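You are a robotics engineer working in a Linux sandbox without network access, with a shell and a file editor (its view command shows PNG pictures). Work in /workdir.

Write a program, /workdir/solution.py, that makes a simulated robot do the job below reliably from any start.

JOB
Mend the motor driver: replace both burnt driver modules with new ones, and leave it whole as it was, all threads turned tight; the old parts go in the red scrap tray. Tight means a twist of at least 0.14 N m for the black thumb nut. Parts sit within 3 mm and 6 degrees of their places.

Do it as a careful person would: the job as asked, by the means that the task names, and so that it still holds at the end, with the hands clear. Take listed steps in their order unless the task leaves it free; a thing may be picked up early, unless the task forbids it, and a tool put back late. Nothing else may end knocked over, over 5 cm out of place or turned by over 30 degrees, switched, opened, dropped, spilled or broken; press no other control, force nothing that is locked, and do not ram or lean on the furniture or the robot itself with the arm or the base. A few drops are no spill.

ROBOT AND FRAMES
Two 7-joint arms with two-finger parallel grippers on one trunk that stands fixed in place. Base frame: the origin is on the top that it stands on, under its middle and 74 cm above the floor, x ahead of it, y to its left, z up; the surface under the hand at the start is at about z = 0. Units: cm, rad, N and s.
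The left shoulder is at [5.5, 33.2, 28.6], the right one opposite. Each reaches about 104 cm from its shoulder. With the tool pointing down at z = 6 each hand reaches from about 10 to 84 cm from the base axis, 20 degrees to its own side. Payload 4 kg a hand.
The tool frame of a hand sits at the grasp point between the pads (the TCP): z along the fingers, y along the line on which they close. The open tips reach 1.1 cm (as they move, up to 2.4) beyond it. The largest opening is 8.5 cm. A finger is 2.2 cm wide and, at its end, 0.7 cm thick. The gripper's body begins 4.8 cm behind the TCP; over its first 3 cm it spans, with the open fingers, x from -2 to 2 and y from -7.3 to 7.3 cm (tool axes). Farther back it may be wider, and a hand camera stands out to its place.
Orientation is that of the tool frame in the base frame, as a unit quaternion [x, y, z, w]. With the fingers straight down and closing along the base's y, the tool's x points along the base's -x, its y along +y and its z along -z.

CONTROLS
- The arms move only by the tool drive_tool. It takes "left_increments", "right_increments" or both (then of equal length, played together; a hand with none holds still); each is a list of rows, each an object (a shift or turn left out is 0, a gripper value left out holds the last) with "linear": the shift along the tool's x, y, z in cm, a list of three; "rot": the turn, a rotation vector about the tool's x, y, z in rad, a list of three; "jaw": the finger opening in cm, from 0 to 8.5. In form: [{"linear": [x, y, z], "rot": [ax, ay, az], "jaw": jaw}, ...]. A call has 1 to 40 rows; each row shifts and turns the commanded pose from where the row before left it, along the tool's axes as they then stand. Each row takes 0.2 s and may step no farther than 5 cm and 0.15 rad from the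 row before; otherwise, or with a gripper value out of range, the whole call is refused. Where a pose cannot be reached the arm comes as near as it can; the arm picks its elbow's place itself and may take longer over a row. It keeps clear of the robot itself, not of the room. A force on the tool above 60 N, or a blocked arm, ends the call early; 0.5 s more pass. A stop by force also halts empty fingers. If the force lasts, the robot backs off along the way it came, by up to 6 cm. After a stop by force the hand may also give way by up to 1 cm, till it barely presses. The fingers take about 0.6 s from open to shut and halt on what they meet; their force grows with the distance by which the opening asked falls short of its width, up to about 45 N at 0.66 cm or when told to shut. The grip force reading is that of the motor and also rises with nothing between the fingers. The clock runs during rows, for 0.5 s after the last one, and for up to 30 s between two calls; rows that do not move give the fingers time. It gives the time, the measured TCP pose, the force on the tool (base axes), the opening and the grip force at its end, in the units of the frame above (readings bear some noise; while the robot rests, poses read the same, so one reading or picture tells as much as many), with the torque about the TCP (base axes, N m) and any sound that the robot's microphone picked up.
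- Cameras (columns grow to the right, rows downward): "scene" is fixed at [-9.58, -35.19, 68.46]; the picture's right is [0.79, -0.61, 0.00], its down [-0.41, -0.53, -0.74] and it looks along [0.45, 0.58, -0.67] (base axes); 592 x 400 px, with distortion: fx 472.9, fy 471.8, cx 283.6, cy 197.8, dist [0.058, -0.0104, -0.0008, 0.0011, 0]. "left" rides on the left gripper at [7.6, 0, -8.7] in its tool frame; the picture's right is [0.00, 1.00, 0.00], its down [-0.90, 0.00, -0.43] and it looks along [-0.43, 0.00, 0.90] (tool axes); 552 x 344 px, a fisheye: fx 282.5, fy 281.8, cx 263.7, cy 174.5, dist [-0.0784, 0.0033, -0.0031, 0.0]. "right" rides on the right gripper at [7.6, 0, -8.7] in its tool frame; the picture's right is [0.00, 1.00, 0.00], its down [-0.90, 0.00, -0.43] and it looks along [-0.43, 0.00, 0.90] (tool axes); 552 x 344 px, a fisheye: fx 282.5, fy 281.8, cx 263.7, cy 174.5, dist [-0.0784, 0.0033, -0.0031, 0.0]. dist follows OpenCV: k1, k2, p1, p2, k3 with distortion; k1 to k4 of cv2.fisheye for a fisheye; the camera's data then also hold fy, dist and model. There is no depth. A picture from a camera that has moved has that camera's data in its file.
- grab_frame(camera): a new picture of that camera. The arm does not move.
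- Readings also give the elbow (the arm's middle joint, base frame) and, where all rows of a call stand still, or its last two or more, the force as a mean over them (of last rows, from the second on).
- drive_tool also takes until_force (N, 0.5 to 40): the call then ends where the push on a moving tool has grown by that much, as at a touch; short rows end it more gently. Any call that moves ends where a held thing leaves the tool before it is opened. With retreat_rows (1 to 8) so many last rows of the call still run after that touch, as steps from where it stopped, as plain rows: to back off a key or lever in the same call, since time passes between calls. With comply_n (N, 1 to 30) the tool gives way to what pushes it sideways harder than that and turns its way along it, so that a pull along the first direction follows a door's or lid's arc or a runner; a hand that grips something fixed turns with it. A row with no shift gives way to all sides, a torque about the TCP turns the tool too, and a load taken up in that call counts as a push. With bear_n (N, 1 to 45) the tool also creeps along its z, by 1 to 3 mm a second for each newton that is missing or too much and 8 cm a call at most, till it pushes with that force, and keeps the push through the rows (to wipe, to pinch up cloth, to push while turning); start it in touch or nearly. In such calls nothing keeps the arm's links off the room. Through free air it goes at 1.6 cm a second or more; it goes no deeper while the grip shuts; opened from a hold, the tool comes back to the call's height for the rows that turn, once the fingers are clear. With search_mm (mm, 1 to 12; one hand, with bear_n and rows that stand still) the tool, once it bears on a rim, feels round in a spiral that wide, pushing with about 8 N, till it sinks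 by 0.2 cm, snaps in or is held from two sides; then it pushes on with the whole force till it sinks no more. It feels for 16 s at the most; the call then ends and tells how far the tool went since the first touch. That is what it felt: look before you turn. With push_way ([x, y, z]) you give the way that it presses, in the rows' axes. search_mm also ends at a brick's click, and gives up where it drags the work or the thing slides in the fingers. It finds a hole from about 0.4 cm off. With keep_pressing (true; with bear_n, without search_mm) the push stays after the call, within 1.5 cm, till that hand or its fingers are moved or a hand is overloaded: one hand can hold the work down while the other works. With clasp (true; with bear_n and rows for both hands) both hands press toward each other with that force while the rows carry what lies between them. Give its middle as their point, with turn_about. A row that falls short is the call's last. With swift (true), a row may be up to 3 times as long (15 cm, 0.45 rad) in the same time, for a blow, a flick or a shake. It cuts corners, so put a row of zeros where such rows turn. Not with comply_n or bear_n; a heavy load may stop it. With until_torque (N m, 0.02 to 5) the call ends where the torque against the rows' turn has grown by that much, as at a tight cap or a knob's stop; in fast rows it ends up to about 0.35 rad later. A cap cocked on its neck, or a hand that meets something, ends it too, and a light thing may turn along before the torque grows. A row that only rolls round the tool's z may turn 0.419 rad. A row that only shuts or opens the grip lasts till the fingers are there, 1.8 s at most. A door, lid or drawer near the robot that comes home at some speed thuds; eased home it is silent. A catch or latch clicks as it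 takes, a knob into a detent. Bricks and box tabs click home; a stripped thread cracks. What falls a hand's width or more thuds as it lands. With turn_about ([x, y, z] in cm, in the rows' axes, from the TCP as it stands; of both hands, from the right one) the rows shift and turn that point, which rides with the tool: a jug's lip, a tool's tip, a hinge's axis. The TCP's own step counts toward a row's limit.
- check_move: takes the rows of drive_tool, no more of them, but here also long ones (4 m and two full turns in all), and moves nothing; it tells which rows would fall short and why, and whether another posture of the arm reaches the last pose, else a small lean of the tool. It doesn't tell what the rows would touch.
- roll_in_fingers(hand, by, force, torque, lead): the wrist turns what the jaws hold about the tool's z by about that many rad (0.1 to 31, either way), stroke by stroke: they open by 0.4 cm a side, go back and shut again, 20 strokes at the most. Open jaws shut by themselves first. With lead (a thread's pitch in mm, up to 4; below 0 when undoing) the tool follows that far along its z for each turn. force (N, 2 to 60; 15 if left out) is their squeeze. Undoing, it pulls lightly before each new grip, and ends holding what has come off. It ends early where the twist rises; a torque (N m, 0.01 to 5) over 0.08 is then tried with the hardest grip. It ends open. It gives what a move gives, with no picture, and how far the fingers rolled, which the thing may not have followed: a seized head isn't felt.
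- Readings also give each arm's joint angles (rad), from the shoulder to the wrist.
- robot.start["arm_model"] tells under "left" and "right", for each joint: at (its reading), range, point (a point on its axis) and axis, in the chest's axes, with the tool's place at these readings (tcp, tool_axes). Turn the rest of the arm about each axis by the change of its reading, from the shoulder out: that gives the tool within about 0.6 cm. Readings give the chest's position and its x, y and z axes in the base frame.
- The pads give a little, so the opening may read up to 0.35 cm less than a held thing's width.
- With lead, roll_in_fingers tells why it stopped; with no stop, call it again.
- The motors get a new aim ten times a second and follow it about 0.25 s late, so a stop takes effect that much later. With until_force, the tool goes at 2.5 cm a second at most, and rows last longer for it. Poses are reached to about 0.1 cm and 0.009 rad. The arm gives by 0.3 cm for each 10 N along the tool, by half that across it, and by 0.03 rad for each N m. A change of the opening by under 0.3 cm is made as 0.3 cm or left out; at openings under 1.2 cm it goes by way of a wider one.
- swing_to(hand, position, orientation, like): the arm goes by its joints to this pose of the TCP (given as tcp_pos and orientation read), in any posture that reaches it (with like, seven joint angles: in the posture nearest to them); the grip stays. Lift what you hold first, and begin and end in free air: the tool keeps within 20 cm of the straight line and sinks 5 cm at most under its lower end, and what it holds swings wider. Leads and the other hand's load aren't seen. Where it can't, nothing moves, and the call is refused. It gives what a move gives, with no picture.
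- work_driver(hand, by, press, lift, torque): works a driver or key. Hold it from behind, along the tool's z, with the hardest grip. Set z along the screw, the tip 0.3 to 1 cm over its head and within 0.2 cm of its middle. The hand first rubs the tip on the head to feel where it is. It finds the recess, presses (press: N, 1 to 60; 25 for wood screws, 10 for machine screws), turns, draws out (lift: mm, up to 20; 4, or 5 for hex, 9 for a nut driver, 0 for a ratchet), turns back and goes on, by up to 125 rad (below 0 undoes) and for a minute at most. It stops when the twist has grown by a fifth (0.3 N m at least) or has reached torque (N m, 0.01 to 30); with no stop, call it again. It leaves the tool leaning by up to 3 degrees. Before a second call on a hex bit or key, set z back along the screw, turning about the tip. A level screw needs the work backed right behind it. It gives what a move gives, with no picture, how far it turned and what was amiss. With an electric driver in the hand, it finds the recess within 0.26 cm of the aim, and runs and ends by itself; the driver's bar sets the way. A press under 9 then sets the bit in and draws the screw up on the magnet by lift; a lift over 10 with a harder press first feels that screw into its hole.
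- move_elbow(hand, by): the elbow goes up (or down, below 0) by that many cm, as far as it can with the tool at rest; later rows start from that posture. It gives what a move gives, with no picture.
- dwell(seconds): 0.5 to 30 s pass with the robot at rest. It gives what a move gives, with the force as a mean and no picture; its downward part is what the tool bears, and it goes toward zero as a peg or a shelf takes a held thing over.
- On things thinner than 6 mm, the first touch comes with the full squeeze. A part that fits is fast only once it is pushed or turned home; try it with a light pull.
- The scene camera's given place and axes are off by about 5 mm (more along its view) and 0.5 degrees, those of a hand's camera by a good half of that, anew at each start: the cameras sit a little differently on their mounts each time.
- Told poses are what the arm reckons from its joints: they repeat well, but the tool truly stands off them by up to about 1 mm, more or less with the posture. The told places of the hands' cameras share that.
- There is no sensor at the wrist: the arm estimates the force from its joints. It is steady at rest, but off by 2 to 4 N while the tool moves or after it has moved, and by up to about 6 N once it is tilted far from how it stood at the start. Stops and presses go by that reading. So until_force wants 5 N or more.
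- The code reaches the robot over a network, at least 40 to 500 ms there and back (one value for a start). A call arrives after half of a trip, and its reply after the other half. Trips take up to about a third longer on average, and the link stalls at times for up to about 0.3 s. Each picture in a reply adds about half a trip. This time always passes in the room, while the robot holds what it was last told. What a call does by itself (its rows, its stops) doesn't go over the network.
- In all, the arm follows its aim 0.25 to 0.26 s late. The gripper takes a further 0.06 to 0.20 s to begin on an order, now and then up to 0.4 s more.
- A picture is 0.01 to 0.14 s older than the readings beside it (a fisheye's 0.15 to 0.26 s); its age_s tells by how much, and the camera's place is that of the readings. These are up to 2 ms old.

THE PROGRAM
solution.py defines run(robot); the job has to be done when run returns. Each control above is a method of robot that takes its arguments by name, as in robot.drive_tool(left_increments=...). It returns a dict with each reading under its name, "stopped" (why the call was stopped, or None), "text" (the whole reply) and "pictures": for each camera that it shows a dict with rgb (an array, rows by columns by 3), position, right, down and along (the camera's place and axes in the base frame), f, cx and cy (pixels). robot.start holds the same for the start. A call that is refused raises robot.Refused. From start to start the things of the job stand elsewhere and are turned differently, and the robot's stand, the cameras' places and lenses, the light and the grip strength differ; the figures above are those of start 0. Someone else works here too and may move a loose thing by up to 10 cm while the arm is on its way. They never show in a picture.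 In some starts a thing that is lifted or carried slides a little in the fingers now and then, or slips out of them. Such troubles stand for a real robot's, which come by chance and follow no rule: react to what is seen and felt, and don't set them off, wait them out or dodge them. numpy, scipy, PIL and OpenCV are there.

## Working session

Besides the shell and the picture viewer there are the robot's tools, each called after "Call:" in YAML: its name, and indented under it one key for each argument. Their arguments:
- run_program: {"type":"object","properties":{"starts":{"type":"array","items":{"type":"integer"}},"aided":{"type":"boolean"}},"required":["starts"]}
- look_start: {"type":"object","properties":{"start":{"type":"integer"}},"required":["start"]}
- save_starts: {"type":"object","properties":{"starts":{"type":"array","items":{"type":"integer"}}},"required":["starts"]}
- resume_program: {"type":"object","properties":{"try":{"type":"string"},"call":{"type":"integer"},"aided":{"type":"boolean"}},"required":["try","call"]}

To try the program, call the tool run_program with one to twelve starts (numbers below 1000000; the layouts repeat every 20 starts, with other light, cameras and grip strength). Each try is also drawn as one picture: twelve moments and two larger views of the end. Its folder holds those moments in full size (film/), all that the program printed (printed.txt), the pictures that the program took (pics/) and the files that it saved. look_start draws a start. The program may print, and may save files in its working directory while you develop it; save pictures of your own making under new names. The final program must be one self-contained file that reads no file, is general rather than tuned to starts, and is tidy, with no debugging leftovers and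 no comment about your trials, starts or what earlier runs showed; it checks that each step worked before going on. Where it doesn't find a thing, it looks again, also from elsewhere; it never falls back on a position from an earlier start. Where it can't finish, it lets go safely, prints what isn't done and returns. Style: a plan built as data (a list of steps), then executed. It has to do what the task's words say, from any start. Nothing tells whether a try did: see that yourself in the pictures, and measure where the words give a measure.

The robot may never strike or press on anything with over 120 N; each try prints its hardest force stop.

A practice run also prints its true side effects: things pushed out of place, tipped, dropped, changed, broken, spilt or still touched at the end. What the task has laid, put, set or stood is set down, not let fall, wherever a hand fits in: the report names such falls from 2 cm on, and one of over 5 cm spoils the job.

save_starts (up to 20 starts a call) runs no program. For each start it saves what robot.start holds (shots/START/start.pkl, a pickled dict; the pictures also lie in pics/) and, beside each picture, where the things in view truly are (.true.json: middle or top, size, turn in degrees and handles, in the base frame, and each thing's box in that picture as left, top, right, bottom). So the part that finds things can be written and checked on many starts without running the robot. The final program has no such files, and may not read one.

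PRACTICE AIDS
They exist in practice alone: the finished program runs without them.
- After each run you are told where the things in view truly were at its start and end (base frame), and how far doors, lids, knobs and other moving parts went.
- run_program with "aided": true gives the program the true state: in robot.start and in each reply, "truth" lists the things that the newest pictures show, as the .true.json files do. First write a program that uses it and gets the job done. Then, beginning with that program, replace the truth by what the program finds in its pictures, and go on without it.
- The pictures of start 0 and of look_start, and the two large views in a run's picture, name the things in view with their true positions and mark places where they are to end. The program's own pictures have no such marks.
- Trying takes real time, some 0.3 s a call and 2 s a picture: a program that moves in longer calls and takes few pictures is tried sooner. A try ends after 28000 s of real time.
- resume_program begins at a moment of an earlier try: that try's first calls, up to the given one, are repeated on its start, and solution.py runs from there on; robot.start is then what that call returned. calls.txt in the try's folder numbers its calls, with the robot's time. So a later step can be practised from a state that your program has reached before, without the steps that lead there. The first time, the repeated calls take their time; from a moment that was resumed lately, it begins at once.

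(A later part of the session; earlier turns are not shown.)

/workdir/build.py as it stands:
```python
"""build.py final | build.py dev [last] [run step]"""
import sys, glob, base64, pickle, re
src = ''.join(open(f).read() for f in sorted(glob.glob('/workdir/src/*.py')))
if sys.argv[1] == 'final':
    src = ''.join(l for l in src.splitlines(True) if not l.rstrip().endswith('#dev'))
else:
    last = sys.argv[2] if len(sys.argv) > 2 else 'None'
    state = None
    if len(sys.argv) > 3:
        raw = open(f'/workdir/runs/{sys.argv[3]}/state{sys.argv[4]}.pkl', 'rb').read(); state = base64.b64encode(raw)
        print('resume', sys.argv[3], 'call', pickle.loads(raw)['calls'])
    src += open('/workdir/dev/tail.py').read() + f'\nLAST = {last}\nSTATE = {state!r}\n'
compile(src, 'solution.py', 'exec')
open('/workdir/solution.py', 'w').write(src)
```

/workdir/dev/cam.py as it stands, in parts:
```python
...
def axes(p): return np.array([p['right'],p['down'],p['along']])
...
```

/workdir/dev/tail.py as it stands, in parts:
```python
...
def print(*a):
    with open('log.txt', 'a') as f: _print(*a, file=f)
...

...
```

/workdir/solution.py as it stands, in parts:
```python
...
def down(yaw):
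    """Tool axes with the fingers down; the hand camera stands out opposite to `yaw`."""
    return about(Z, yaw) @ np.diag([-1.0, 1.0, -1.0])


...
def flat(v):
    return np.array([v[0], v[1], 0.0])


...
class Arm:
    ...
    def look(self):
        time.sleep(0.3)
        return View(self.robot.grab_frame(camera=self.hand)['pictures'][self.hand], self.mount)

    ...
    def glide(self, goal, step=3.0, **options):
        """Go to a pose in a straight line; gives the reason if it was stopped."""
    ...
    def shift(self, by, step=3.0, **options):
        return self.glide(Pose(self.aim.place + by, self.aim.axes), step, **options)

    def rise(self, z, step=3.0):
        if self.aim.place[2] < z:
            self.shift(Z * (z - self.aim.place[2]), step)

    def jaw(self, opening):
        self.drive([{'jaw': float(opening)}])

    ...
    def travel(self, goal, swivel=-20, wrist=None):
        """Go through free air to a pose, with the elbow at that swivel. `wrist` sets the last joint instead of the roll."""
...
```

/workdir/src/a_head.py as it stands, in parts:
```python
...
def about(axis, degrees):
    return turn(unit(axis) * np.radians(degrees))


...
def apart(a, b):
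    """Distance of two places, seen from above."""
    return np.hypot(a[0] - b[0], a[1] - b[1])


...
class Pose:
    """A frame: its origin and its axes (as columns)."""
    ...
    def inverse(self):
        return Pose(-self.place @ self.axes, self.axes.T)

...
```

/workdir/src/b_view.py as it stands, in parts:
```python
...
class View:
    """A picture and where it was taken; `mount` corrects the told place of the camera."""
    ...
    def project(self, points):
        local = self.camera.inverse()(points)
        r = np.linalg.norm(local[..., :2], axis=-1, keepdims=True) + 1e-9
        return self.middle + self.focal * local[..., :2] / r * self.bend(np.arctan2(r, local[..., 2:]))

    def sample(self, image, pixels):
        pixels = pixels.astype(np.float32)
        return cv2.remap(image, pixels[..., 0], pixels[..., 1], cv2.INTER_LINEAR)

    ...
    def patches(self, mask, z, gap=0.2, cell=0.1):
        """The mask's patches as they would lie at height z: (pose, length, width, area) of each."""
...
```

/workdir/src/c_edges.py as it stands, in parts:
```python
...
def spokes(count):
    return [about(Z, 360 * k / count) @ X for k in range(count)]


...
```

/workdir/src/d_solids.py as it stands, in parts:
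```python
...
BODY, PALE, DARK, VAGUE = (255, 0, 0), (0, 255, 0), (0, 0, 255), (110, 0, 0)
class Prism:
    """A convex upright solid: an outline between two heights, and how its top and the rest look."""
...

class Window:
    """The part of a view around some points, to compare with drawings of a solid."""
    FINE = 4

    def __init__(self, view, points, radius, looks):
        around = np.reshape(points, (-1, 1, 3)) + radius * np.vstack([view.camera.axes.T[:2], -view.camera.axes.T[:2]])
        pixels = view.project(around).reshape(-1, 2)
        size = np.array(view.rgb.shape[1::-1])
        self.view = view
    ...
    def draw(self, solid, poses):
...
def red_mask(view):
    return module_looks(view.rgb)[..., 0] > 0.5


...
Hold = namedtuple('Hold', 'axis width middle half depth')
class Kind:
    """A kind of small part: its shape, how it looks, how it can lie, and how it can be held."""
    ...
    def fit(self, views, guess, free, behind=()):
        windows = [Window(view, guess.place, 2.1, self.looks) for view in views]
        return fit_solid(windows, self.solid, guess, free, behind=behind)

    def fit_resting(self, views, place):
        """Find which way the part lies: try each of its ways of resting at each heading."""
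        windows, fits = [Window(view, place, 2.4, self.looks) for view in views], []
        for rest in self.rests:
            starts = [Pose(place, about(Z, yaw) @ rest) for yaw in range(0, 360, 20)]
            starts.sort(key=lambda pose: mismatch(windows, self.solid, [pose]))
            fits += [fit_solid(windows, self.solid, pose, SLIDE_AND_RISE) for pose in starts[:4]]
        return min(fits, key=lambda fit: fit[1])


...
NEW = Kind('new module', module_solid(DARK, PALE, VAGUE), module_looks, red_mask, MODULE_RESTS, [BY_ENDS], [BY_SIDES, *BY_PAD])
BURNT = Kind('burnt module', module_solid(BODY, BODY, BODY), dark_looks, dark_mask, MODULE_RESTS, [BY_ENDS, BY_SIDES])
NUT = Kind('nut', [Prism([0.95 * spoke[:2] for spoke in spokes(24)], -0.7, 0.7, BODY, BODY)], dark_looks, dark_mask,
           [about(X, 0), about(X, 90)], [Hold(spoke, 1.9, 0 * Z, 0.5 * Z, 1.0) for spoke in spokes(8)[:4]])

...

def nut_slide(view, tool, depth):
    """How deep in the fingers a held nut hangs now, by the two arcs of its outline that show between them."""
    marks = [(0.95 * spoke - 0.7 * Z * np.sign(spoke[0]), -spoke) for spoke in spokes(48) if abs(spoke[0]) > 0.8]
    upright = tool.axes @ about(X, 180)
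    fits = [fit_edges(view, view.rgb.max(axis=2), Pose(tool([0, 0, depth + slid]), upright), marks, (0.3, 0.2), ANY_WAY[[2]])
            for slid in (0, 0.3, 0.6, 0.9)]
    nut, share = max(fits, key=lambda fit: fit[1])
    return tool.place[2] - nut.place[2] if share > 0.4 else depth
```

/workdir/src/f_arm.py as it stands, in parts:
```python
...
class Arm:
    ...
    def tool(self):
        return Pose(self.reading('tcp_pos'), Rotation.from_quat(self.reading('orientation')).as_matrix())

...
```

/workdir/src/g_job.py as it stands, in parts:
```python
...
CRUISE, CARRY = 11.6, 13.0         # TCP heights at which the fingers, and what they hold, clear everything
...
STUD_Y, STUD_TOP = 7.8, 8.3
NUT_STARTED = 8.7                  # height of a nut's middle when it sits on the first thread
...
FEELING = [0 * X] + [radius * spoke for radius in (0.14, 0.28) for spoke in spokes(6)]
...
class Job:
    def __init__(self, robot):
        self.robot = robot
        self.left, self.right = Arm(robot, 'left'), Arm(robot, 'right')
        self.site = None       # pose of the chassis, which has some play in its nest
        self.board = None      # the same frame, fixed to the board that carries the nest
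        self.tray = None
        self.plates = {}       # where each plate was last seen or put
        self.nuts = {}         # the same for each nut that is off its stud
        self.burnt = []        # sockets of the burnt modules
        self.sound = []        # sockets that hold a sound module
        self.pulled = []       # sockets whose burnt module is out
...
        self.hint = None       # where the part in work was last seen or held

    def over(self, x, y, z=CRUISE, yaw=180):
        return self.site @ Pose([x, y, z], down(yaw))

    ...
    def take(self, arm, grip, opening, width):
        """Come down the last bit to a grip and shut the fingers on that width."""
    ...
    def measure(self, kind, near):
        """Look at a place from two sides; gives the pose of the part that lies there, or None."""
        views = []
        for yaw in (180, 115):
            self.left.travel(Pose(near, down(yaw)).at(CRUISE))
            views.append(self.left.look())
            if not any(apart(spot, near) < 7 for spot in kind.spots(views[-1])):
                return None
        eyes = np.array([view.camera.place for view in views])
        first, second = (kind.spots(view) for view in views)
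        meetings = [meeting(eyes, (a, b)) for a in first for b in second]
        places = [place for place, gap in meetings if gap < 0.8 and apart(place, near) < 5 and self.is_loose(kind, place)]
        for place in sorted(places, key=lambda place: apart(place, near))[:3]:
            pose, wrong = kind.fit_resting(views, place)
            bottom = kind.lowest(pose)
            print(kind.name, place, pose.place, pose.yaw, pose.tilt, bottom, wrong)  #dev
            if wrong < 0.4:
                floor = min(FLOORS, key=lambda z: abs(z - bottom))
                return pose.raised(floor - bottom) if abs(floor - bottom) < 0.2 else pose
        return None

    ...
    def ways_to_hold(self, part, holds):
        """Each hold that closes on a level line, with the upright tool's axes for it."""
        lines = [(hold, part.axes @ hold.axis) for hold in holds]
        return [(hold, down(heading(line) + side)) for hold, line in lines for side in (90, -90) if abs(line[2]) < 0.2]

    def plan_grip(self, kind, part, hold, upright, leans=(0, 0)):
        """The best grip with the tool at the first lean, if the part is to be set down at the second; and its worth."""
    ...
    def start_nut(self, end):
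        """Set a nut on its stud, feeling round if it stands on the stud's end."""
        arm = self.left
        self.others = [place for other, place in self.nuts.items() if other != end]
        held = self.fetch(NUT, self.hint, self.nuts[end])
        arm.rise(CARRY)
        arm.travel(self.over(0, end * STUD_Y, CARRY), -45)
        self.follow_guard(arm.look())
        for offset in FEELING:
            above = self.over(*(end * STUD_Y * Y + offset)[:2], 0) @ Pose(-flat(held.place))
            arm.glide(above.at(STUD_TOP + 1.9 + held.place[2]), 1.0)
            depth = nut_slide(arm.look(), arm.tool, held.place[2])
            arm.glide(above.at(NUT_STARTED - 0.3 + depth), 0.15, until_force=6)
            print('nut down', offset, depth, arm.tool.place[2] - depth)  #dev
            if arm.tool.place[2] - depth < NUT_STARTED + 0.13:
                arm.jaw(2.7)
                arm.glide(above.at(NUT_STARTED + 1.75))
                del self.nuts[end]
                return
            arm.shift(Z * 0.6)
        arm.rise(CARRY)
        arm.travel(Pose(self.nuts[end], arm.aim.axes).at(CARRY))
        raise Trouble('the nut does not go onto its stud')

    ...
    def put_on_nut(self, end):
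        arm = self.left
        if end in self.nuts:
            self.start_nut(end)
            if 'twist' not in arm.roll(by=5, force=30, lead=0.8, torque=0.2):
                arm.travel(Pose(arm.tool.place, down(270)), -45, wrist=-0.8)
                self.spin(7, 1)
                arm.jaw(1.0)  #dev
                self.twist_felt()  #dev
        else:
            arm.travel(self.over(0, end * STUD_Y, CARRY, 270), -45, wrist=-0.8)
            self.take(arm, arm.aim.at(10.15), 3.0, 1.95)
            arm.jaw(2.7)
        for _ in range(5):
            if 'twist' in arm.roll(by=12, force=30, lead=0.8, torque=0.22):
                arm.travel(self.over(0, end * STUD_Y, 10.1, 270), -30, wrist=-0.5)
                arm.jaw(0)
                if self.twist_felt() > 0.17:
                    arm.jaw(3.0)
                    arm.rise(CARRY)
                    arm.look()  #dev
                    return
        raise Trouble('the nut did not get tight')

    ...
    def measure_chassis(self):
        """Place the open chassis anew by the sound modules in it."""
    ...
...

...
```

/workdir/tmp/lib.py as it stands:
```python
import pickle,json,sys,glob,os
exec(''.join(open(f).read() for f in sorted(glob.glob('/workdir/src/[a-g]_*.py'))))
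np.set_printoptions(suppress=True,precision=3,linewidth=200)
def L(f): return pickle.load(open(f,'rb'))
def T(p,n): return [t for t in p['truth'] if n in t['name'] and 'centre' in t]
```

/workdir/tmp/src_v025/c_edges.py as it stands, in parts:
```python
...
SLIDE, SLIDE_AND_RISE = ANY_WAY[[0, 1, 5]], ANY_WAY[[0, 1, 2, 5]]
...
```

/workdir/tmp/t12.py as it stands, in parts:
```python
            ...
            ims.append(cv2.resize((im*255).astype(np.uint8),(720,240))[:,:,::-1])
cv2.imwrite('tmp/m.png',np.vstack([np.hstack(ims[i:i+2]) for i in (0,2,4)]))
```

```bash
            holder.travel(self.over(0, 12, 14, 270))
        return puller

    def count_scrap(self):
        """How many modules lie in the tray, by the dark area in it."""
        view = self.find_tray(self.left)
        inside = np.dstack([*np.meshgrid(np.arange(-3.9, 4, 0.1), np.arange(-4.9, 5, 0.1)), np.full((99, 79), 2.5)])
        r, g, _ = cv2.split(view.sample(view.rgb, view.project(self.tray(inside))))
        area = (r < 2 * g + 10).sum() * 0.01
        print('scrap', area)  #dev
        return round(area / 6)

    def scrap_burnt(self, index):
        y = self.burnt[index]
        if y not in self.pulled:
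            arm = self.pull(y)
        elif self.count_scrap() > index:
            return
        else:
            arm, self.others = self.left, list(self.nuts.values())
            part = self.find(BURNT, self.hint)
            (grip, _), hold = max(((self.plan_grip(BURNT, part, hold, upright), hold)
                                   for hold, upright in self.ways_to_hold(part, BURNT.holds)), key=lambda plan: plan[0][1])
            self.pick(BURNT, part, hold, grip)
            arm.rise(CARRY)
        self.find_tray(arm)
        place = self.tray([0, (2.0 - 4.0 * index) * np.sign(self.tray.axes[:, 1] @ (X + Y)), CRUISE])
        tool = min((Pose(place, self.tray.axes @ down(yaw)) for yaw in (90, 270)), key=arm.strain)
        arm.travel(tool)
        self.set_down(arm, tool.at(4.2), 3.6)
        arm.rise(CRUISE)
        if arm is self.right:
            self.park_right()
        if self.count_scrap() <= index:
            raise Trouble('the burnt module is not in the tray')

    def see_in_socket(self, y):
        """The pose of the new module that stands in a socket, or None."""
        pose, wrong = NEW.fit([self.left.look()], (self.site @ seat(y)).raised(0.3), SLIDE_AND_RISE,
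                              [self.site @ each for each in self.seats()])
        off = (self.site @ seat(y)).inverse() @ pose
        print('in socket', off.place, off.yaw, wrong)  #dev
        return pose if wrong < 0.35 and np.abs(off.place - Z * 0.4).max() < 0.65 and abs(off.yaw) < 8 else None

    def insert(self, y):
        """Fetch a new module and stand it in a socket."""
        arm = self.left
        held = self.fetch(NEW, self.hint)
        home = self.site @ seat(y) @ held.inverse()
        arm.rise(CARRY)
        arm.travel(home.at(CARRY), -10)
        arm.glide(home.raised(2.2))
        arm.look()  #dev
        arm.glide(home.raised(1.0), 0.25, until_force=6)
        arm.drive([{}] * 2, bear_n=15, search_mm=3)
        print('depth', arm.tool.place - home.place)  #dev
        arm.jaw(3.8)
        arm.shift(Z * 7)
        arm.aim = arm.tool
        self.hint = home(held.place)

    def fit_new(self, index):
        arm, y = self.left, self.burnt[index]
        self.measure_chassis()
        if self.see_in_socket(y) is None:
            self.insert(y)
            self.measure_chassis()
            if self.see_in_socket(y) is None:
                raise Trouble('the new module is not in its socket')
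        arm.jaw(0)
        for x, force in ((-0.1, 40), (-0.4, 45), (0.2, 45)):
            press = self.over(x, y, PAD_TOP + TIP + 1.3, 90)
            arm.travel(press.at(CRUISE), -10)
            arm.glide(press)
            arm.drive([{}] * 8, bear_n=force)
            high = arm.tool.place[2] - PAD_TOP - TIP
            print('pressed', self.site.inverse()(arm.tool.place), high)  #dev
            arm.shift(Z * 7)
            arm.aim = arm.tool
            if high < 0.11:
                break
        else:
            raise Trouble('the new module does not go home')
        arm.jaw(5.6)
        self.sound.append(y)
        self.measure_chassis()

    def withdraw(self):
        self.left.travel(self.over(-2, 6, 18))
        self.left.look()  #dev


PLAN = [
    ('find the driver', Job.find_driver),
    ('clear the way', Job.clear_the_way),
    ('measure the driver', Job.calibrate),
    ('take off the right nut', Job.take_off_nut, -1),
    ('take off the left nut', Job.take_off_nut, 1),
    ('take off the fan guard', Job.take_off_plate, GUARD),
    ('take off the fan block', Job.take_off_plate, FAN),
    ('take off the heat sink', Job.take_off_plate, SINK),
    ('find the burnt modules', Job.find_burnt),
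    ('scrap the first burnt module', Job.scrap_burnt, 0),
    ('fit the first new module', Job.fit_new, 0),
    ('scrap the second burnt module', Job.scrap_burnt, 1),
    ('fit the second new module', Job.fit_new, 1),
    ('put on the heat sink', Job.put_on_plate, SINK),
    ('put on the fan block', Job.put_on_plate, FAN),
    ('put on the fan guard', Job.put_on_plate, GUARD),
    ('screw on the left nut', Job.put_on_nut, 1),
    ('screw on the right nut', Job.put_on_nut, -1),
    ('withdraw', Job.withdraw),
]
TRIES = 4


def perform(job, name, action, *arguments):
    """Do one step, beginning it anew after a mishap; tells whether it got done."""
    job.hint = None
    for _ in range(TRIES):
        try:
            action(job, *arguments)
            return True
        except (Trouble, job.robot.Refused) as trouble:
            print(f'Trouble with "{name}": {trouble}')
        try:
            job.let_go()
        except (Trouble, job.robot.Refused) as trouble:
            print(f'Trouble with letting go: {trouble}')
    return False


def run(robot):
    job = Job(robot)
    for number, step in enumerate(PLAN):
        if not perform(job, *step):
            print('Not done: ' + '; '.join(name for name, *_ in PLAN[number:]))
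            return
    print('The driver is mended.')
E
python3 - <<'E'
g=open('/workdir/src/g_job.py').read()
g=g.replace("        self.hint = None       # where","        self.others = []       # places of dark parts that are not the one looked for\n        self.hint = None       # where")
g=g.replace('''            if arm.tool.place[2] < CARRY - 0.5:
                self.hint = self.hint if arm.width > 2 and self.hint is not None else arm.tool.place
                arm.rise(CARRY)
''','''            if arm.parted is not None:
                self.hint, arm.parted = arm.parted, None
            arm.rise(CARRY)
''').replace('''            if arm.holds:
                arm.shift(-Z * arm.tool.place[2], 0.3, until_force=7)
''','''            if arm.holds:
                arm.shift(-Z * arm.tool.place[2], 0.3, until_force=7)
                arm.parted = arm.tool.place
''')
open('/workdir/src/g_job.py','w').write(g)
f=open('/workdir/src/f_arm.py').read()
f=f.replace("        self.holds = None      # width of what is held\n","        self.holds = None      # width of what is held\n        self.parted = None     # where it last parted from a thing against the plan\n")
f=f.replace("self.holds, self.aim = None, self.tool","self.holds, self.aim, self.parted = None, self.tool, self.tool.place")
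open('/workdir/src/f_arm.py','w').write(f)
t=open('/workdir/dev/tail.py').read()
i=t.index("        try:\n            action(job"); j=t.index("        pickle.dump(dict(next")
t=t[:i]+'''        try:
            if not perform(job, name, action, *arguments):
                print('FAILED', number, name); _print('FAILED', number, name); return
        except Exception as e:
            print('FAILED', traceback.format_exc()); _print('FAILED', number, name, repr(e))
            return
'''+t[j:]
t=t.replace("""    with open('log.txt', 'a') as f: _print(*a, file=f)
""","""    with open('log.txt', 'a') as f: _print(*a, file=f)
    if str(a[0]).startswith('Trouble'): _print(*a)
""").replace("    print('ALL DONE')","    print('ALL DONE'); _print('ALL DONE')")
open('/workdir/dev/tail.py','w').write(t)
E
cat > tmp/t13.py <<'E'
exec(open('tmp/lib.py').read())
bad=[]
for s in range(40):
    S=L(f'shots/{s}/start.pkl')
    tr=None
    for f in glob.glob(f'shots/{s}/**/*.true.json',recursive=True):
        d=json.load(open(f)); d=d if isinstance(d,list) else d.get('things',d)
        for t in d:
            if 'chassis' in t['name']: tr=np.array(t['centre'])
    r=[GUARD.spot(View(p),7.5) for p in S['pictures'].values()]
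    print(s,[(round(sc,2),round(apart(p.place,tr),1),round(p.yaw)) for p,sc in r])
E
python3 tmp/t13.py | sed 's/np.float64//g' > tmp/o13.txt & cat > tmp/t14.py <<'E'
exec(open('tmp/lib.py').read())
for s,hand,mat in ((0,(40,65),(47,72)),(9,(46,71),(53,78)),(3,(37,62),(44,69)),(17,(42,67),(49,74))):
    for n in hand:
        p=L(f'runs/025_start{s}/p{n:03d}.pkl'); v=View(p,p['mount']); tool=Pose(p['tcp'],p['R'])
        t=max(T(p,'nut'),key=lambda t:t['centre'][2])
        print(s,n,'true',round(tool.place[2]-t['centre'][2],2),[round(nut_slide(v,tool,d),2) for d in (1.8,1.5,1.1)])
    for n in mat:
        p=L(f'runs/025_start{s}/p{n:03d}.pkl'); v=View(p,p['mount']); site=Pose(*p['site'])
        print('   spots',[tuple(np.round(site.inverse()(x)[:2],1)) for x in NUT.spots(v)])
    for f in sorted(glob.glob(f'runs/025_start{s}/p*.pkl')):
        p=L(f); v=View(p,p['mount'])
        if 'scrap' not in p['step'] and 'fit' not in p['step']: continue
        for pose,l,w,_ in v.patches(red_mask(v),2.9):
            if 10<l<14.5 and 8<w<12 and p['tcp'][2]>14:
                tray=pose.at(0)
                inside = np.dstack([*np.meshgrid(np.arange(-3.9, 4, 0.1), np.arange(-4.9, 5, 0.1)), np.full((99, 79), 2.5)])
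                r,g,_=cv2.split(v.sample(v.rgb,v.project(tray(inside))))
                print('   tray',f[-8:],p['step'],round((r<2*g+10).sum()*0.01,1))
E
python3 tmp/t14.py | sed 's/np.float64//g'; wait; cat tmp/o13.txt
```

```text
0 40 true 1.82 [(2.02), (2.02), (2.02)]
0 65 true 1.85 [(1.49), (1.49), (1.49)]
   spots [((6.7), (14.9)), ((4.3), (-3.4)), ((4.9), (-7.2)), ((4.6), (-29.4))]
   spots [((6.8), (15.0)), ((2.6), (14.9)), ((5.1), (-6.8)), ((0.7), (-29.3))]
   tray p136.pkl scrap the first burnt module 7.0
   tray p214.pkl scrap the second burnt module 16.3
9 46 true 1.84 [(1.99), (1.36), (1.36)]
9 71 true 1.9 [(1.99), (1.41), (1.4)]
   spots [((6.9), (14.7)), ((4.4), (-29.1)), ((-16.7), (-28.4))]
   spots [((2.7), (15.0)), ((7.1), (15.0)), ((5.0), (-6.9)), ((-0.4), (-28.7)), ((-17.2), (-28.3))]
   tray p142.pkl scrap the first burnt module 0.0
   tray p218.pkl scrap the second burnt module 7.4
3 37 true 1.9 [(1.89), (1.28), (1.29)]
3 62 true 1.86 [(1.96), (1.31), (1.32)]
   spots [((6.7), (15.0)), ((4.8), (-7.9)), ((-8.0), (-27.0))]
   spots [((2.7), (15.0)), ((6.9), (15.0)), ((4.8), (-7.0)), ((4.2), (-25.7)), ((-8.1), (-26.7))]
   tray p133.pkl scrap the first burnt module 0.7
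   tray p212.pkl scrap the second burnt module 6.7
17 42 true 1.78 [(2.67), (1.82), (1.18)]
17 67 true 1.91 [(1.41), (1.41), (1.4)]
   spots [((7.2), (14.9)), ((4.3), (-1.8)), ((4.8), (-7.0)), ((-11.9), (-17.9))]
   spots [((2.9), (15.3)), ((7.0), (15.0)), ((4.9), (-6.9)), ((-12.2), (-7.9)), ((-11.9), (-17.2)), ((1.6), (-29.3))]
   tray p138.pkl scrap the first burnt module 3.9
   tray p240.pkl scrap the second burnt module 12.9
0 [(0.84, (1.0), 0), (0.91, (0.7), 0), (0.87, (0.3), 0)]
1 [(0.65, (0.2), 0), (0.86, (0.5), 0), (0.2, (18.6), -6)]
2 [(0.85, (0.0), 0), (0.86, (0.5), 0), (0.88, (0.2), 0)]
3 [(0.83, (1.0), 0), (0.61, (41.7), -21), (0.22, (22.8), -6)]
4 [(0.8, (0.7), 0), (0.88, (0.7), 0), (0.87, (0.4), 0)]
5 [(0.84, (1.6), 0), (0.85, (0.7), 0), (0.69, (0.2), 0)]
6 [(0.63, (47.3), -72), (0.86, (0.6), 0), (0.9, (0.3), 0)]
7 [(0.86, (0.2), 0), (0.86, (0.8), 0), (0.77, (0.5), -3)]
8 [(0.67, (49.2), -78), (0.86, (0.6), 0), (0.87, (0.4), 0)]
9 [(0.72, (0.7), 0), (0.91, (0.9), 0), (0.46, (29.7), 42)]
10 [(0.73, (1.0), 0), (0.88, (0.8), 0), (0.68, (0.3), -3)]
11 [(0.54, (44.8), -69), (0.88, (0.7), 0), (0.9, (0.5), 0)]
12 [(0.77, (0.8), 0), (0.85, (0.2), 0), (0.83, (0.8), 0)]
13 [(0.9, (0.6), 0), (0.89, (0.4), 0), (0.84, (0.6), 0)]
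14 [(0.0, (67.8), 0), (0.88, (0.4), 0), (0.88, (0.4), 0)]
15 [(0.85, (0.3), 0), (0.79, (0.5), 0), (0.29, (21.6), -6)]
16 [(0.72, (1.1), 0), (0.86, (0.5), 0), (0.87, (0.3), 0)]
17 [(0.02, (58.7), -81), (0.9, (0.2), 0), (0.89, (0.6), 0)]
18 [(0.83, (0.4), 0), (0.89, (1.0), 0), (0.9, (0.3), 0)]
19 [(0.88, (0.8), 0), (0.84, (1.0), 0), (0.53, (1.4), -9)]
20 [(0.86, (1.1), 0), (0.89, (0.6), 0), (0.86, (0.2), 0)]
21 [(0.53, (3.7), 0), (0.76, (0.6), 0), (0.35, (27.5), 60)]
22 [(0.88, (1.7), 0), (0.88, (0.6), 0), (0.89, (0.6), 0)]
23 [(0.57, (1.6), 0), (0.62, (41.2), -21), (0.89, (0.7), 0)]
24 [(0.76, (0.9), 0), (0.92, (0.4), 0), (0.24, (21.9), -6)]
25 [(0.58, (0.7), 0), (0.89, (0.8), 0), (0.88, (0.2), 0)]
26 [(0.83, (0.6), 0), (0.89, (0.6), 0), (0.76, (0.3), 0)]
27 [(0.88, (0.1), 0), (0.87, (0.6), 0), (0.89, (0.5), 0)]
28 [(0.86, (0.3), 0), (0.88, (0.7), 0), (0.91, (0.4), 0)]
29 [(0.81, (0.5), 0), (0.5, (1.5), 3), (0.32, (23.5), -6)]
30 [(0.23, (51.1), -84), (0.88, (0.6), 0), (0.38, (64.1), -21)]
31 [(0.59, (45.8), -72), (0.89, (1.0), 0), (0.91, (0.3), 0)]
32 [(0.56, (46.3), -63), (0.89, (0.6), 0), (0.83, (0.4), 0)]
33 [(0.83, (1.3), 0), (0.87, (0.9), 0), (0.88, (0.4), 0)]
34 [(0.76, (1.9), 0), (0.9, (0.5), 0), (0.15, (23.0), 30)]
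35 [(0.71, (0.6), 0), (0.63, (41.5), -21), (0.23, (21.8), -6)]
36 [(0.88, (1.2), 0), (0.88, (0.7), 0), (0.92, (0.3), 0)]
37 [(0.8, (0.3), 0), (0.86, (1.0), 0), (0.89, (0.2), 0)]
38 [(0.85, (2.0), 0), (0.89, (0.1), 0), (0.71, (0.4), -3)]
39 [(0.77, (0.5), 0), (0.86, (0.4), 0), (0.91, (0.7), 0)]
```

```bash
cd /workdir && sed -i 's/if score > 0.7:/if score > 0.75:/' src/g_job.py && cat > tmp/t15.py <<'E'
exec(open('tmp/lib.py').read())
ims=[]
for s,n in ((0,40),(0,65),(9,46),(3,37),(17,42)):
    p=L(f'runs/025_start{s}/p{n:03d}.pkl'); v=View(p,p['mount']); tool=Pose(p['tcp'],p['R'])
    t=max(T(p,'nut'),key=lambda t:t['centre'][2]); print(t['size'],tool.inverse()(t['centre']))
    pose=Pose(tool([0,0,tool.place[2]-t['centre'][2]]),tool.axes@about(X,180))
    im=cv2.resize(np.clip(v.rgb[185:265,224:304]*2,0,255).astype(np.uint8)[:,:,::-1],None,fx=4,fy=4,interpolation=cv2.INTER_CUBIC)
    for sp in spokes(48):
        if abs(sp[0])>0.8:
            u=(v.project(pose(0.95*sp-0.7*Z*np.sign(sp[0])))-[224,185]+0.5)*4
            cv2.circle(im,tuple(int(a) for a in u),1,(0,0,255),-1)
    ims.append(im)
row2=[]
for s,n in ((0,136),(0,214),(17,138),(17,240),(9,218)):
    p=L(f'runs/025_start{s}/p{n:03d}.pkl'); v=View(p,p['mount'])
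    tray=[pose for pose,l,w,_ in v.patches(red_mask(v),2.9) if 10<l<14.5 and 8<w<12][0].at(0)
    g=np.dstack([*np.meshgrid(np.arange(-6.4,6.4,0.04),np.arange(-6.4,6.4,0.04)),np.full((320,320),2.5)])
    im=v.sample(v.rgb,v.project(tray(g))); row2.append(im.astype(np.uint8)[:,:,::-1]); print(im[160,160],im[160,80],im[160,240],im[70,160],im[250,160])
cv2.imwrite('tmp/m.png',np.vstack([np.hstack(ims),np.hstack(row2)]))
E
python3 tmp/t15.py
```

```text
[1.9, 1.9, 1.4] [0.063 0.037 1.82 ]
[1.9, 1.9, 1.4] [-0.005  0.014  1.85 ]
[1.9, 1.9, 1.4] [-0.014 -0.004  1.84 ]
[1.9, 1.9, 1.4] [-0.177  0.01   1.899]
[1.9, 1.9, 1.4] [0.017 0.083 1.78 ]
[205.752  81.846  72.783] [90.549 28.982 18.826] [178.5  72.5  64. ] [185.812  73.38   64.447] [185.344  88.219  79.479]
[167.359  71.828  60.789] [83.229 23.743 14.247] [170.973  71.605  62.254] [181.469  70.5    59.984] [150.265  77.39   69.61 ]
[209.938  77.781  66.531] [105.688  37.844  28.844] [191.535  74.652  66.379] [194.875  75.297  64.547] [190.344  86.441  78.875]
[176.305  72.797  62.664] [85.709 27.494 18.611] [185.664  77.359  66.016] [186.  66.  57.] [163.234  79.234  71.477]
[140.437  47.22   34.312] [65.654 13.775  3.809] [145.438  47.492  35.492] [145.861  41.205  27.312] [123.375  54.111  44.111]
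```

View /workdir/tmp/m.png

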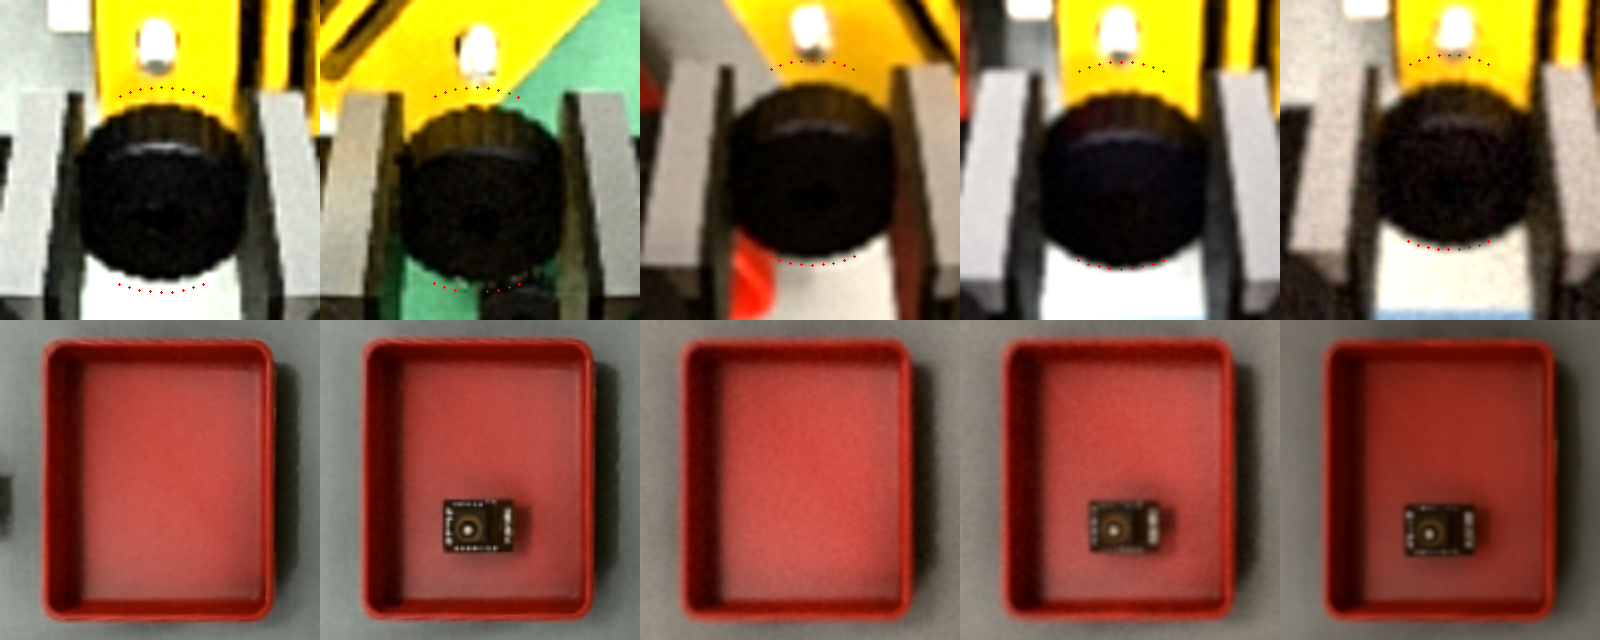

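```bash
cd /workdir && python3 - <<'E'
d=open('src/d_solids.py').read()
d=d.replace('''NUT = Kind('nut', [Prism([0.95 * spoke[:2] for spoke in spokes(24)], -0.7, 0.7, BODY, BODY)], dark_looks, dark_mask,
           [about(X, 0), about(X, 90)], [Hold(spoke, 1.9, 0 * Z, 0.5 * Z, 1.0) for spoke in spokes(8)[:4]])''',
'''NUT = Kind('nut', [drum(0.55, -0.7, -0.25), drum(0.94, -0.25, 0.62)], dark_looks, dark_mask,
           [about(X, a) for a in (0, 90, 180)], [Hold(spoke, 1.9, 0.2 * Z, 0.3 * Z, 1.0) for spoke in spokes(8)[:4]])''')
d=d.replace('''class Window:''','''def drum(radius, low, high):
    return Prism([radius * spoke[:2] for spoke in spokes(24)], low, high, BODY, BODY)


class Window:''')
d=d.replace("(0.95 * spoke - 0.7 * Z * np.sign(spoke[0]), -spoke)","(0.94 * spoke + Z * (-0.25 if spoke[0] > 0 else 0.62), -spoke)")
open('src/d_solids.py','w').write(d)
g=open('src/g_job.py').read()
g=g.replace("area = (r < 2 * g + 10).sum() * 0.01","area = (r - g < 0.35 * np.median(r - g)).sum() * 0.01")
open('src/g_job.py','w').write(g)
E
sed -i 's/round((r<2\*g+10).sum()\*0.01,1)/round((r-g<0.35*np.median(r-g)).sum()*0.01,1)/' tmp/t14.py; python3 tmp/t14.py | sed 's/np.float64//g' | grep -v spots
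cat > tmp/t16.py <<'E'
exec(open('tmp/lib.py').read())
ims=[];ims2=[]
for s,n,k in ((3,19,0),(3,19,1),(3,21,1),(0,24,1),(3,113,0),(0,136,0)):
    try: p=L(f'runs/025_start{s}/p{n:03d}.pkl')
    except: continue
    v=View(p,L(f'runs/025_start{s}/state4.pkl')['mount'])
    ts=sorted(T(p,'nut'),key=lambda t:t['centre'][1])
    if not ts: continue
    t=ts[min(k,len(ts)-1)]
    w=Window(v,t['centre'],1.8,dark_looks); h,wd=w.seen.shape[:2]
    ims.append(cv2.resize(np.clip(v.rgb[w.low[1]:w.low[1]+h,w.low[0]:w.low[0]+wd]*1.6,0,255).astype(np.uint8)[:,:,::-1],(260,260),interpolation=cv2.INTER_CUBIC))
    ims2.append(cv2.resize((w.draw(NUT.solid,[Pose(t['centre'])])*255).astype(np.uint8),(260,260),interpolation=cv2.INTER_CUBIC))
cv2.imwrite('tmp/m.png',np.vstack([np.hstack(ims),np.hstack(ims2)]))
for s,mat in ((0,(47,72)),(9,(53,78)),(3,(44,69)),(17,(49,74))):
    for n in mat:
        p=L(f'runs/025_start{s}/p{n:03d}.pkl'); v=View(p,p['mount'])
        t=min(T(p,'nut'),key=lambda t:apart(t['centre'],p['tcp']))
        q,wr=NUT.fit([v],Pose(t['centre']),SLIDE); print(q.place-p['tcp']*[1,1,0],t['centre']-p['tcp']*[1,1,0],round(wr,3), round(NUT.fit([v],Pose(t['centre'],about(X,180)),SLIDE)[1],3))
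E
python3 tmp/t16.py
```

```text
0 40 true 1.82 [(1.94), (1.93), (1.94)]
0 65 true 1.85 [(1.94), (1.93), (1.93)]
   tray p136.pkl scrap the first burnt module 0.0
   tray p214.pkl scrap the second burnt module 5.4
9 46 true 1.84 [(1.84), (1.84), (1.84)]
9 71 true 1.9 [(1.88), (1.89), (1.89)]
   tray p142.pkl scrap the first burnt module 0.0
   tray p218.pkl scrap the second burnt module 5.0
3 37 true 1.9 [(1.78), (1.78), (1.79)]
3 62 true 1.86 [(1.78), (1.78), (1.79)]
   tray p133.pkl scrap the first burnt module 0.4
   tray p212.pkl scrap the second burnt module 5.3
17 42 true 1.78 [(1.7), (1.7), (1.64)]
17 67 true 1.91 [(1.9), (1.9), (1.88)]
   tray p138.pkl scrap the first burnt module 0.0
   tray p240.pkl scrap the second burnt module 4.9
[ 0.058 -0.068  1.9  ] [ 0.09 -0.03  1.9 ] 0.015 0.022
[ 0.006 -0.154  1.9  ] [-0.04 -0.15  1.9 ] 0.013 0.02
[-0.003 -0.024  1.9  ] [-0.01 -0.07  1.9 ] 0.011 0.016
[0.072 0.013 1.9  ] [0.07 0.03 1.9 ] 0.009 0.013
[ 0.072 -0.014  1.9  ] [0.03 0.03 1.9 ] 0.014 0.017
[0.105 0.084 1.9  ] [0.06 0.09 1.9 ] 0.012 0.011
[0.131 0.014 1.9  ] [-0.02 -0.1   1.9 ] 0.014 0.016
[0.082 0.07  1.9  ] [-0.03  0.05  1.9 ] 0.016 0.017
```

View /workdir/tmp/m.png

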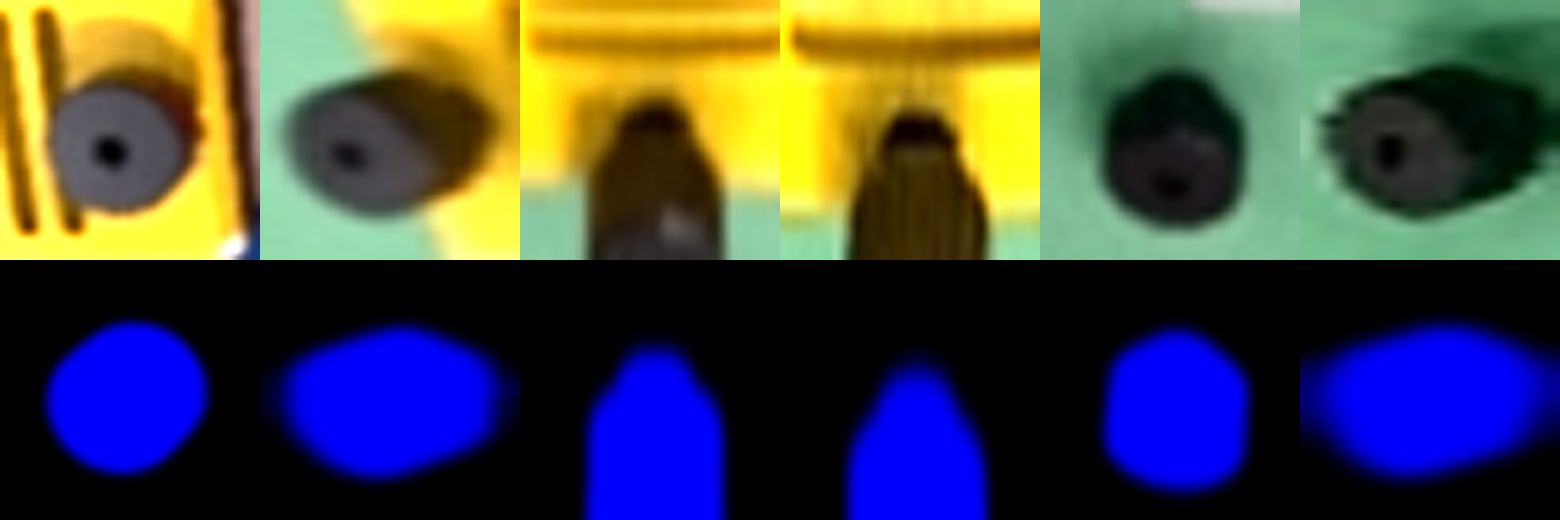

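```bash
cd /workdir && python3 - <<'E'
d=open('src/d_solids.py').read()
d=d[:d.index('\n\ndef nut_slide')]
d=d.replace("        return min(fits, key=lambda fit: fit[1])","        return min(fits, key=lambda fit: fit[1] * (1 if fit[0].tilt < 10 else 1.3))")
open('src/d_solids.py','w').write(d)
g=open('src/g_job.py').read()
def rep(a,b):
    global g
    assert a in g, a
    g=g.replace(a,b)
rep('''        for yaw in (180, 115):
            self.left.travel(Pose(near, down(yaw)).at(CRUISE))''','''        for yaw, aside in ((180, 0), (115, 7)):
            self.left.travel(Pose(near, down(yaw)).at(CRUISE) @ Pose(X * aside))''')
rep("apart(spot, near) < 7 for","apart(spot, near) < 4 + aside for")
rep("apart(spot, near) < 4 + aside for","apart(spot, near) < 7 + aside / 2 for")
i=g.index("        for offset in FEELING:\n            above = self.over(*(end"); j=g.index("        arm.rise(CARRY)\n        arm.travel(Pose(self.nuts[end]")
g=g[:i]+'''        on_end = NUT_STARTED + 0.33 + held.place[2]
        for offset in [0 * X, 0.45 * Y] + FEELING:
            above = self.over(*(end * STUD_Y * Y + offset)[:2], 0) @ Pose(-flat(held.place))
            arm.glide(above.at(on_end + 1.0), 1.0)
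            arm.shift(-Z * 1.6, 0.15, until_force=6)
            print('nut down', offset, arm.tool.place[2] - held.place[2])  #dev
            if arm.tool.place[2] < on_end - 0.19:
                arm.jaw(2.7)
                arm.glide(above.at(NUT_STARTED + 1.75))
                del self.nuts[end]
                return
            on_end = max(on_end, arm.tool.place[2])
            arm.shift(Z * 0.6)
'''+g[j:]
rep('"""Set a nut on its stud, feeling round if it stands on the stud\'s end."""','"""Set a nut on its stud: there it sinks lower than where it stands on the stud\'s end."""')
rep('''            self.take(arm, arm.aim.at(10.15), 3.0, 1.95)
            arm.jaw(2.7)
''','''            self.nuts[end] = self.site([0, end * STUD_Y, NUT_STARTED])
            self.take(arm, arm.aim.at(10.15), 3.0, 1.95)
            del self.nuts[end]
            arm.jaw(2.7)
''')
rep('''        place = self.tray([0, (2.0 - 4.0 * index) * np.sign(self.tray.axes[:, 1] @ (X + Y)), CRUISE])
''','''        place = self.scrap = max(self.tray([[0, 2, CRUISE], [0, -2, CRUISE]]), key=lambda place: apart(place, self.scrap))
''')
rep("        self.tray = None\n","        self.tray = None\n        self.scrap = 0 * X     # where the last burnt module was put\n")
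rep("return round(area / 6)","return round(area / 5.2)")
rep("def see_in_socket(self, y):\n        \"\"\"The pose of the new module that stands in a socket, or None.\"\"\"\n        pose, wrong = NEW.fit([self.left.look()],","def stands_in_socket(self, y):\n        \"\"\"Tells whether a new module stands in a socket, home or not.\"\"\"\n        pose, wrong = NEW.fit([self.measure_chassis()],")
rep("        return pose if wrong < 0.35 and np.abs(off.place - Z * 0.4).max() < 0.65 and abs(off.yaw) < 8 else None","        return wrong < 0.35 and np.abs(off.place - Z * 0.4).max() < 0.65 and abs(off.yaw) < 8")
rep('''        self.measure_chassis()
        if self.see_in_socket(y) is None:
            self.insert(y)
            self.measure_chassis()
            if self.see_in_socket(y) is None:''','''        if not self.stands_in_socket(y):
            self.insert(y)
            if not self.stands_in_socket(y):''')
rep('''                    arm.look()  #dev
                    return''','''                    arm.travel(self.over(0, end * STUD_Y, CARRY) @ Pose(X * 7))  #dev
                    arm.look()  #dev
                    return''')
open('src/g_job.py','w').write(g)
E
python3 build.py dev && (python3 -m pyflakes solution.py 2>/dev/null || echo nopyflakes); cat > tmp/t17.py <<'E'
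exec(open('tmp/lib.py').read())
import time as tm
class R: start=L('shots/9/start.pkl')
j=Job(R); j.site=j.board=Pose([28.5,2,0]); j.tray=Pose([32,-16.5,0])
for rel,yaw,z in (((-13.9,-24.2),-39,1.08),((-13.2,-13.9),-46,1.08),((-13.3,-22.8),87,1.08),((-4,-16),-105,2.08),((-6.8,-23.4),165,2.08),((-9.1,-19.1),139,2.08),((-7.9,-27.2),-168,1.08),((-4.3,-13.6),137,2.08),((-15.2,-17),-76,1.08)):
    part=Pose(j.site([*rel,z]),about(Z,yaw)); t0=tm.time(); out=[]
    for hold,up in j.ways_to_hold(part,NEW.holds):
        grip,w=j.plan_grip(NEW,part,hold,up); out.append(f"{hold.width}:{w:.2f}@{(grip.inverse()@part).place[[0,2]].round(2)}")
    print(rel,*out,round(tm.time()-t0,1))
part=Pose(j.site([7,15,1.9]))
for hold,up in j.ways_to_hold(part,NUT.holds):
    grip,w=j.plan_grip(NUT,part,hold,up); print(round(w,2),(grip.inverse()@part).place,end=' ')
E
python3 tmp/t17.py
```

```text
nopyflakes
(-13.9, -24.2) 2.1:-inf@[0.  2.4] 2.1:-0.08@[0.  2.4] 1.26:-inf@[0.2  2.45] 1.26:0.16@[-0.2   2.45] 1.26:0.23@[0.   2.45] 1.26:0.09@[0.   2.45] 2.8:-0.00@[0.  2.4] 2.8:-0.15@[0.  2.4] 0.3
(-13.2, -13.9) 2.1:-0.04@[0.  2.4] 2.1:-0.06@[0.  2.4] 1.26:0.19@[0.2  2.45] 1.26:0.18@[-0.2   2.45] 1.26:0.24@[0.   2.45] 1.26:-inf@[0.   2.45] 2.8:-0.00@[0.  2.4] 2.8:-inf@[0.  2.4] 0.3
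(-13.3, -22.8) 2.1:0.92@[0.15 1.4 ] 2.1:0.85@[-0.15  1.4 ] 1.26:0.21@[0.2  2.45] 1.26:0.15@[-0.2   2.45] 1.26:0.10@[0.   2.45] 1.26:-inf@[-0.    2.45] 2.8:-0.13@[0.  2.4] 2.8:-inf@[0.  2.4] 0.3
(-4, -16) 2.1:0.87@[0.  1.4] 2.1:0.99@[0.  1.4] 1.26:0.10@[0.2  2.45] 1.26:0.23@[-0.2   2.45] 1.26:0.21@[0.   2.45] 1.26:0.14@[0.   2.45] 2.8:0.48@[0.   1.45] 2.8:0.41@[0.   1.45] 0.3
(-6.8, -23.4) 2.1:0.13@[0.  2.1] 2.1:0.22@[0.  2.1] 1.26:0.13@[0.2  2.45] 1.26:0.22@[-0.2   2.45] 1.26:0.12@[-0.    2.45] 1.26:0.22@[0.   2.45] 2.8:0.12@[0.  2.1] 2.8:0.22@[0.  2.1] 0.3
(-9.1, -19.1) 2.1:0.17@[0.  2.1] 2.1:0.20@[0.  2.1] 1.26:0.17@[0.2  2.45] 1.26:0.20@[-0.2   2.45] 1.26:0.07@[-0.    2.45] 1.26:0.23@[0.   2.45] 2.8:0.07@[0.  2.1] 2.8:0.23@[0.  2.1] 0.3
(-7.9, -27.2) 2.1:0.51@[0.6 1.4] 2.1:0.67@[-0.6  1.4] 1.26:0.07@[0.2  2.45] 1.26:0.23@[-0.2   2.45] 1.26:-inf@[0.   2.45] 1.26:0.20@[0.   2.45] 2.8:-inf@[0.  2.4] 2.8:-0.03@[0.  2.4] 0.3
(-4.3, -13.6) 2.1:0.95@[0.  1.4] 2.1:0.95@[0.  1.4] 1.26:0.18@[0.2  2.45] 1.26:0.19@[-0.2   2.45] 1.26:-inf@[-0.    2.45] 1.26:0.24@[0.   2.45] 2.8:-inf@[0.3  1.45] 2.8:0.84@[-0.3   1.45] 0.3
(-15.2, -17) 2.1:0.93@[0.  1.4] 2.1:0.97@[0.  1.4] 1.26:0.16@[0.2  2.45] 1.26:0.20@[-0.2   2.45] 1.26:0.23@[0.   2.45] 1.26:0.08@[0.   2.45] 2.8:1.00@[0.   1.45] 2.8:0.84@[0.   1.45] 0.3
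0.78 [0.   0.   1.75] 0.79 [0.   0.   1.75] 0.82 [0.   0.   1.75] 0.74 [0.   0.   1.75] 0.83 [0.   0.   1.75] 0.66 [0.   0.   1.75] 0.83 [0.   0.   1.75] 0.71 [0.   0.   1.75] 
```

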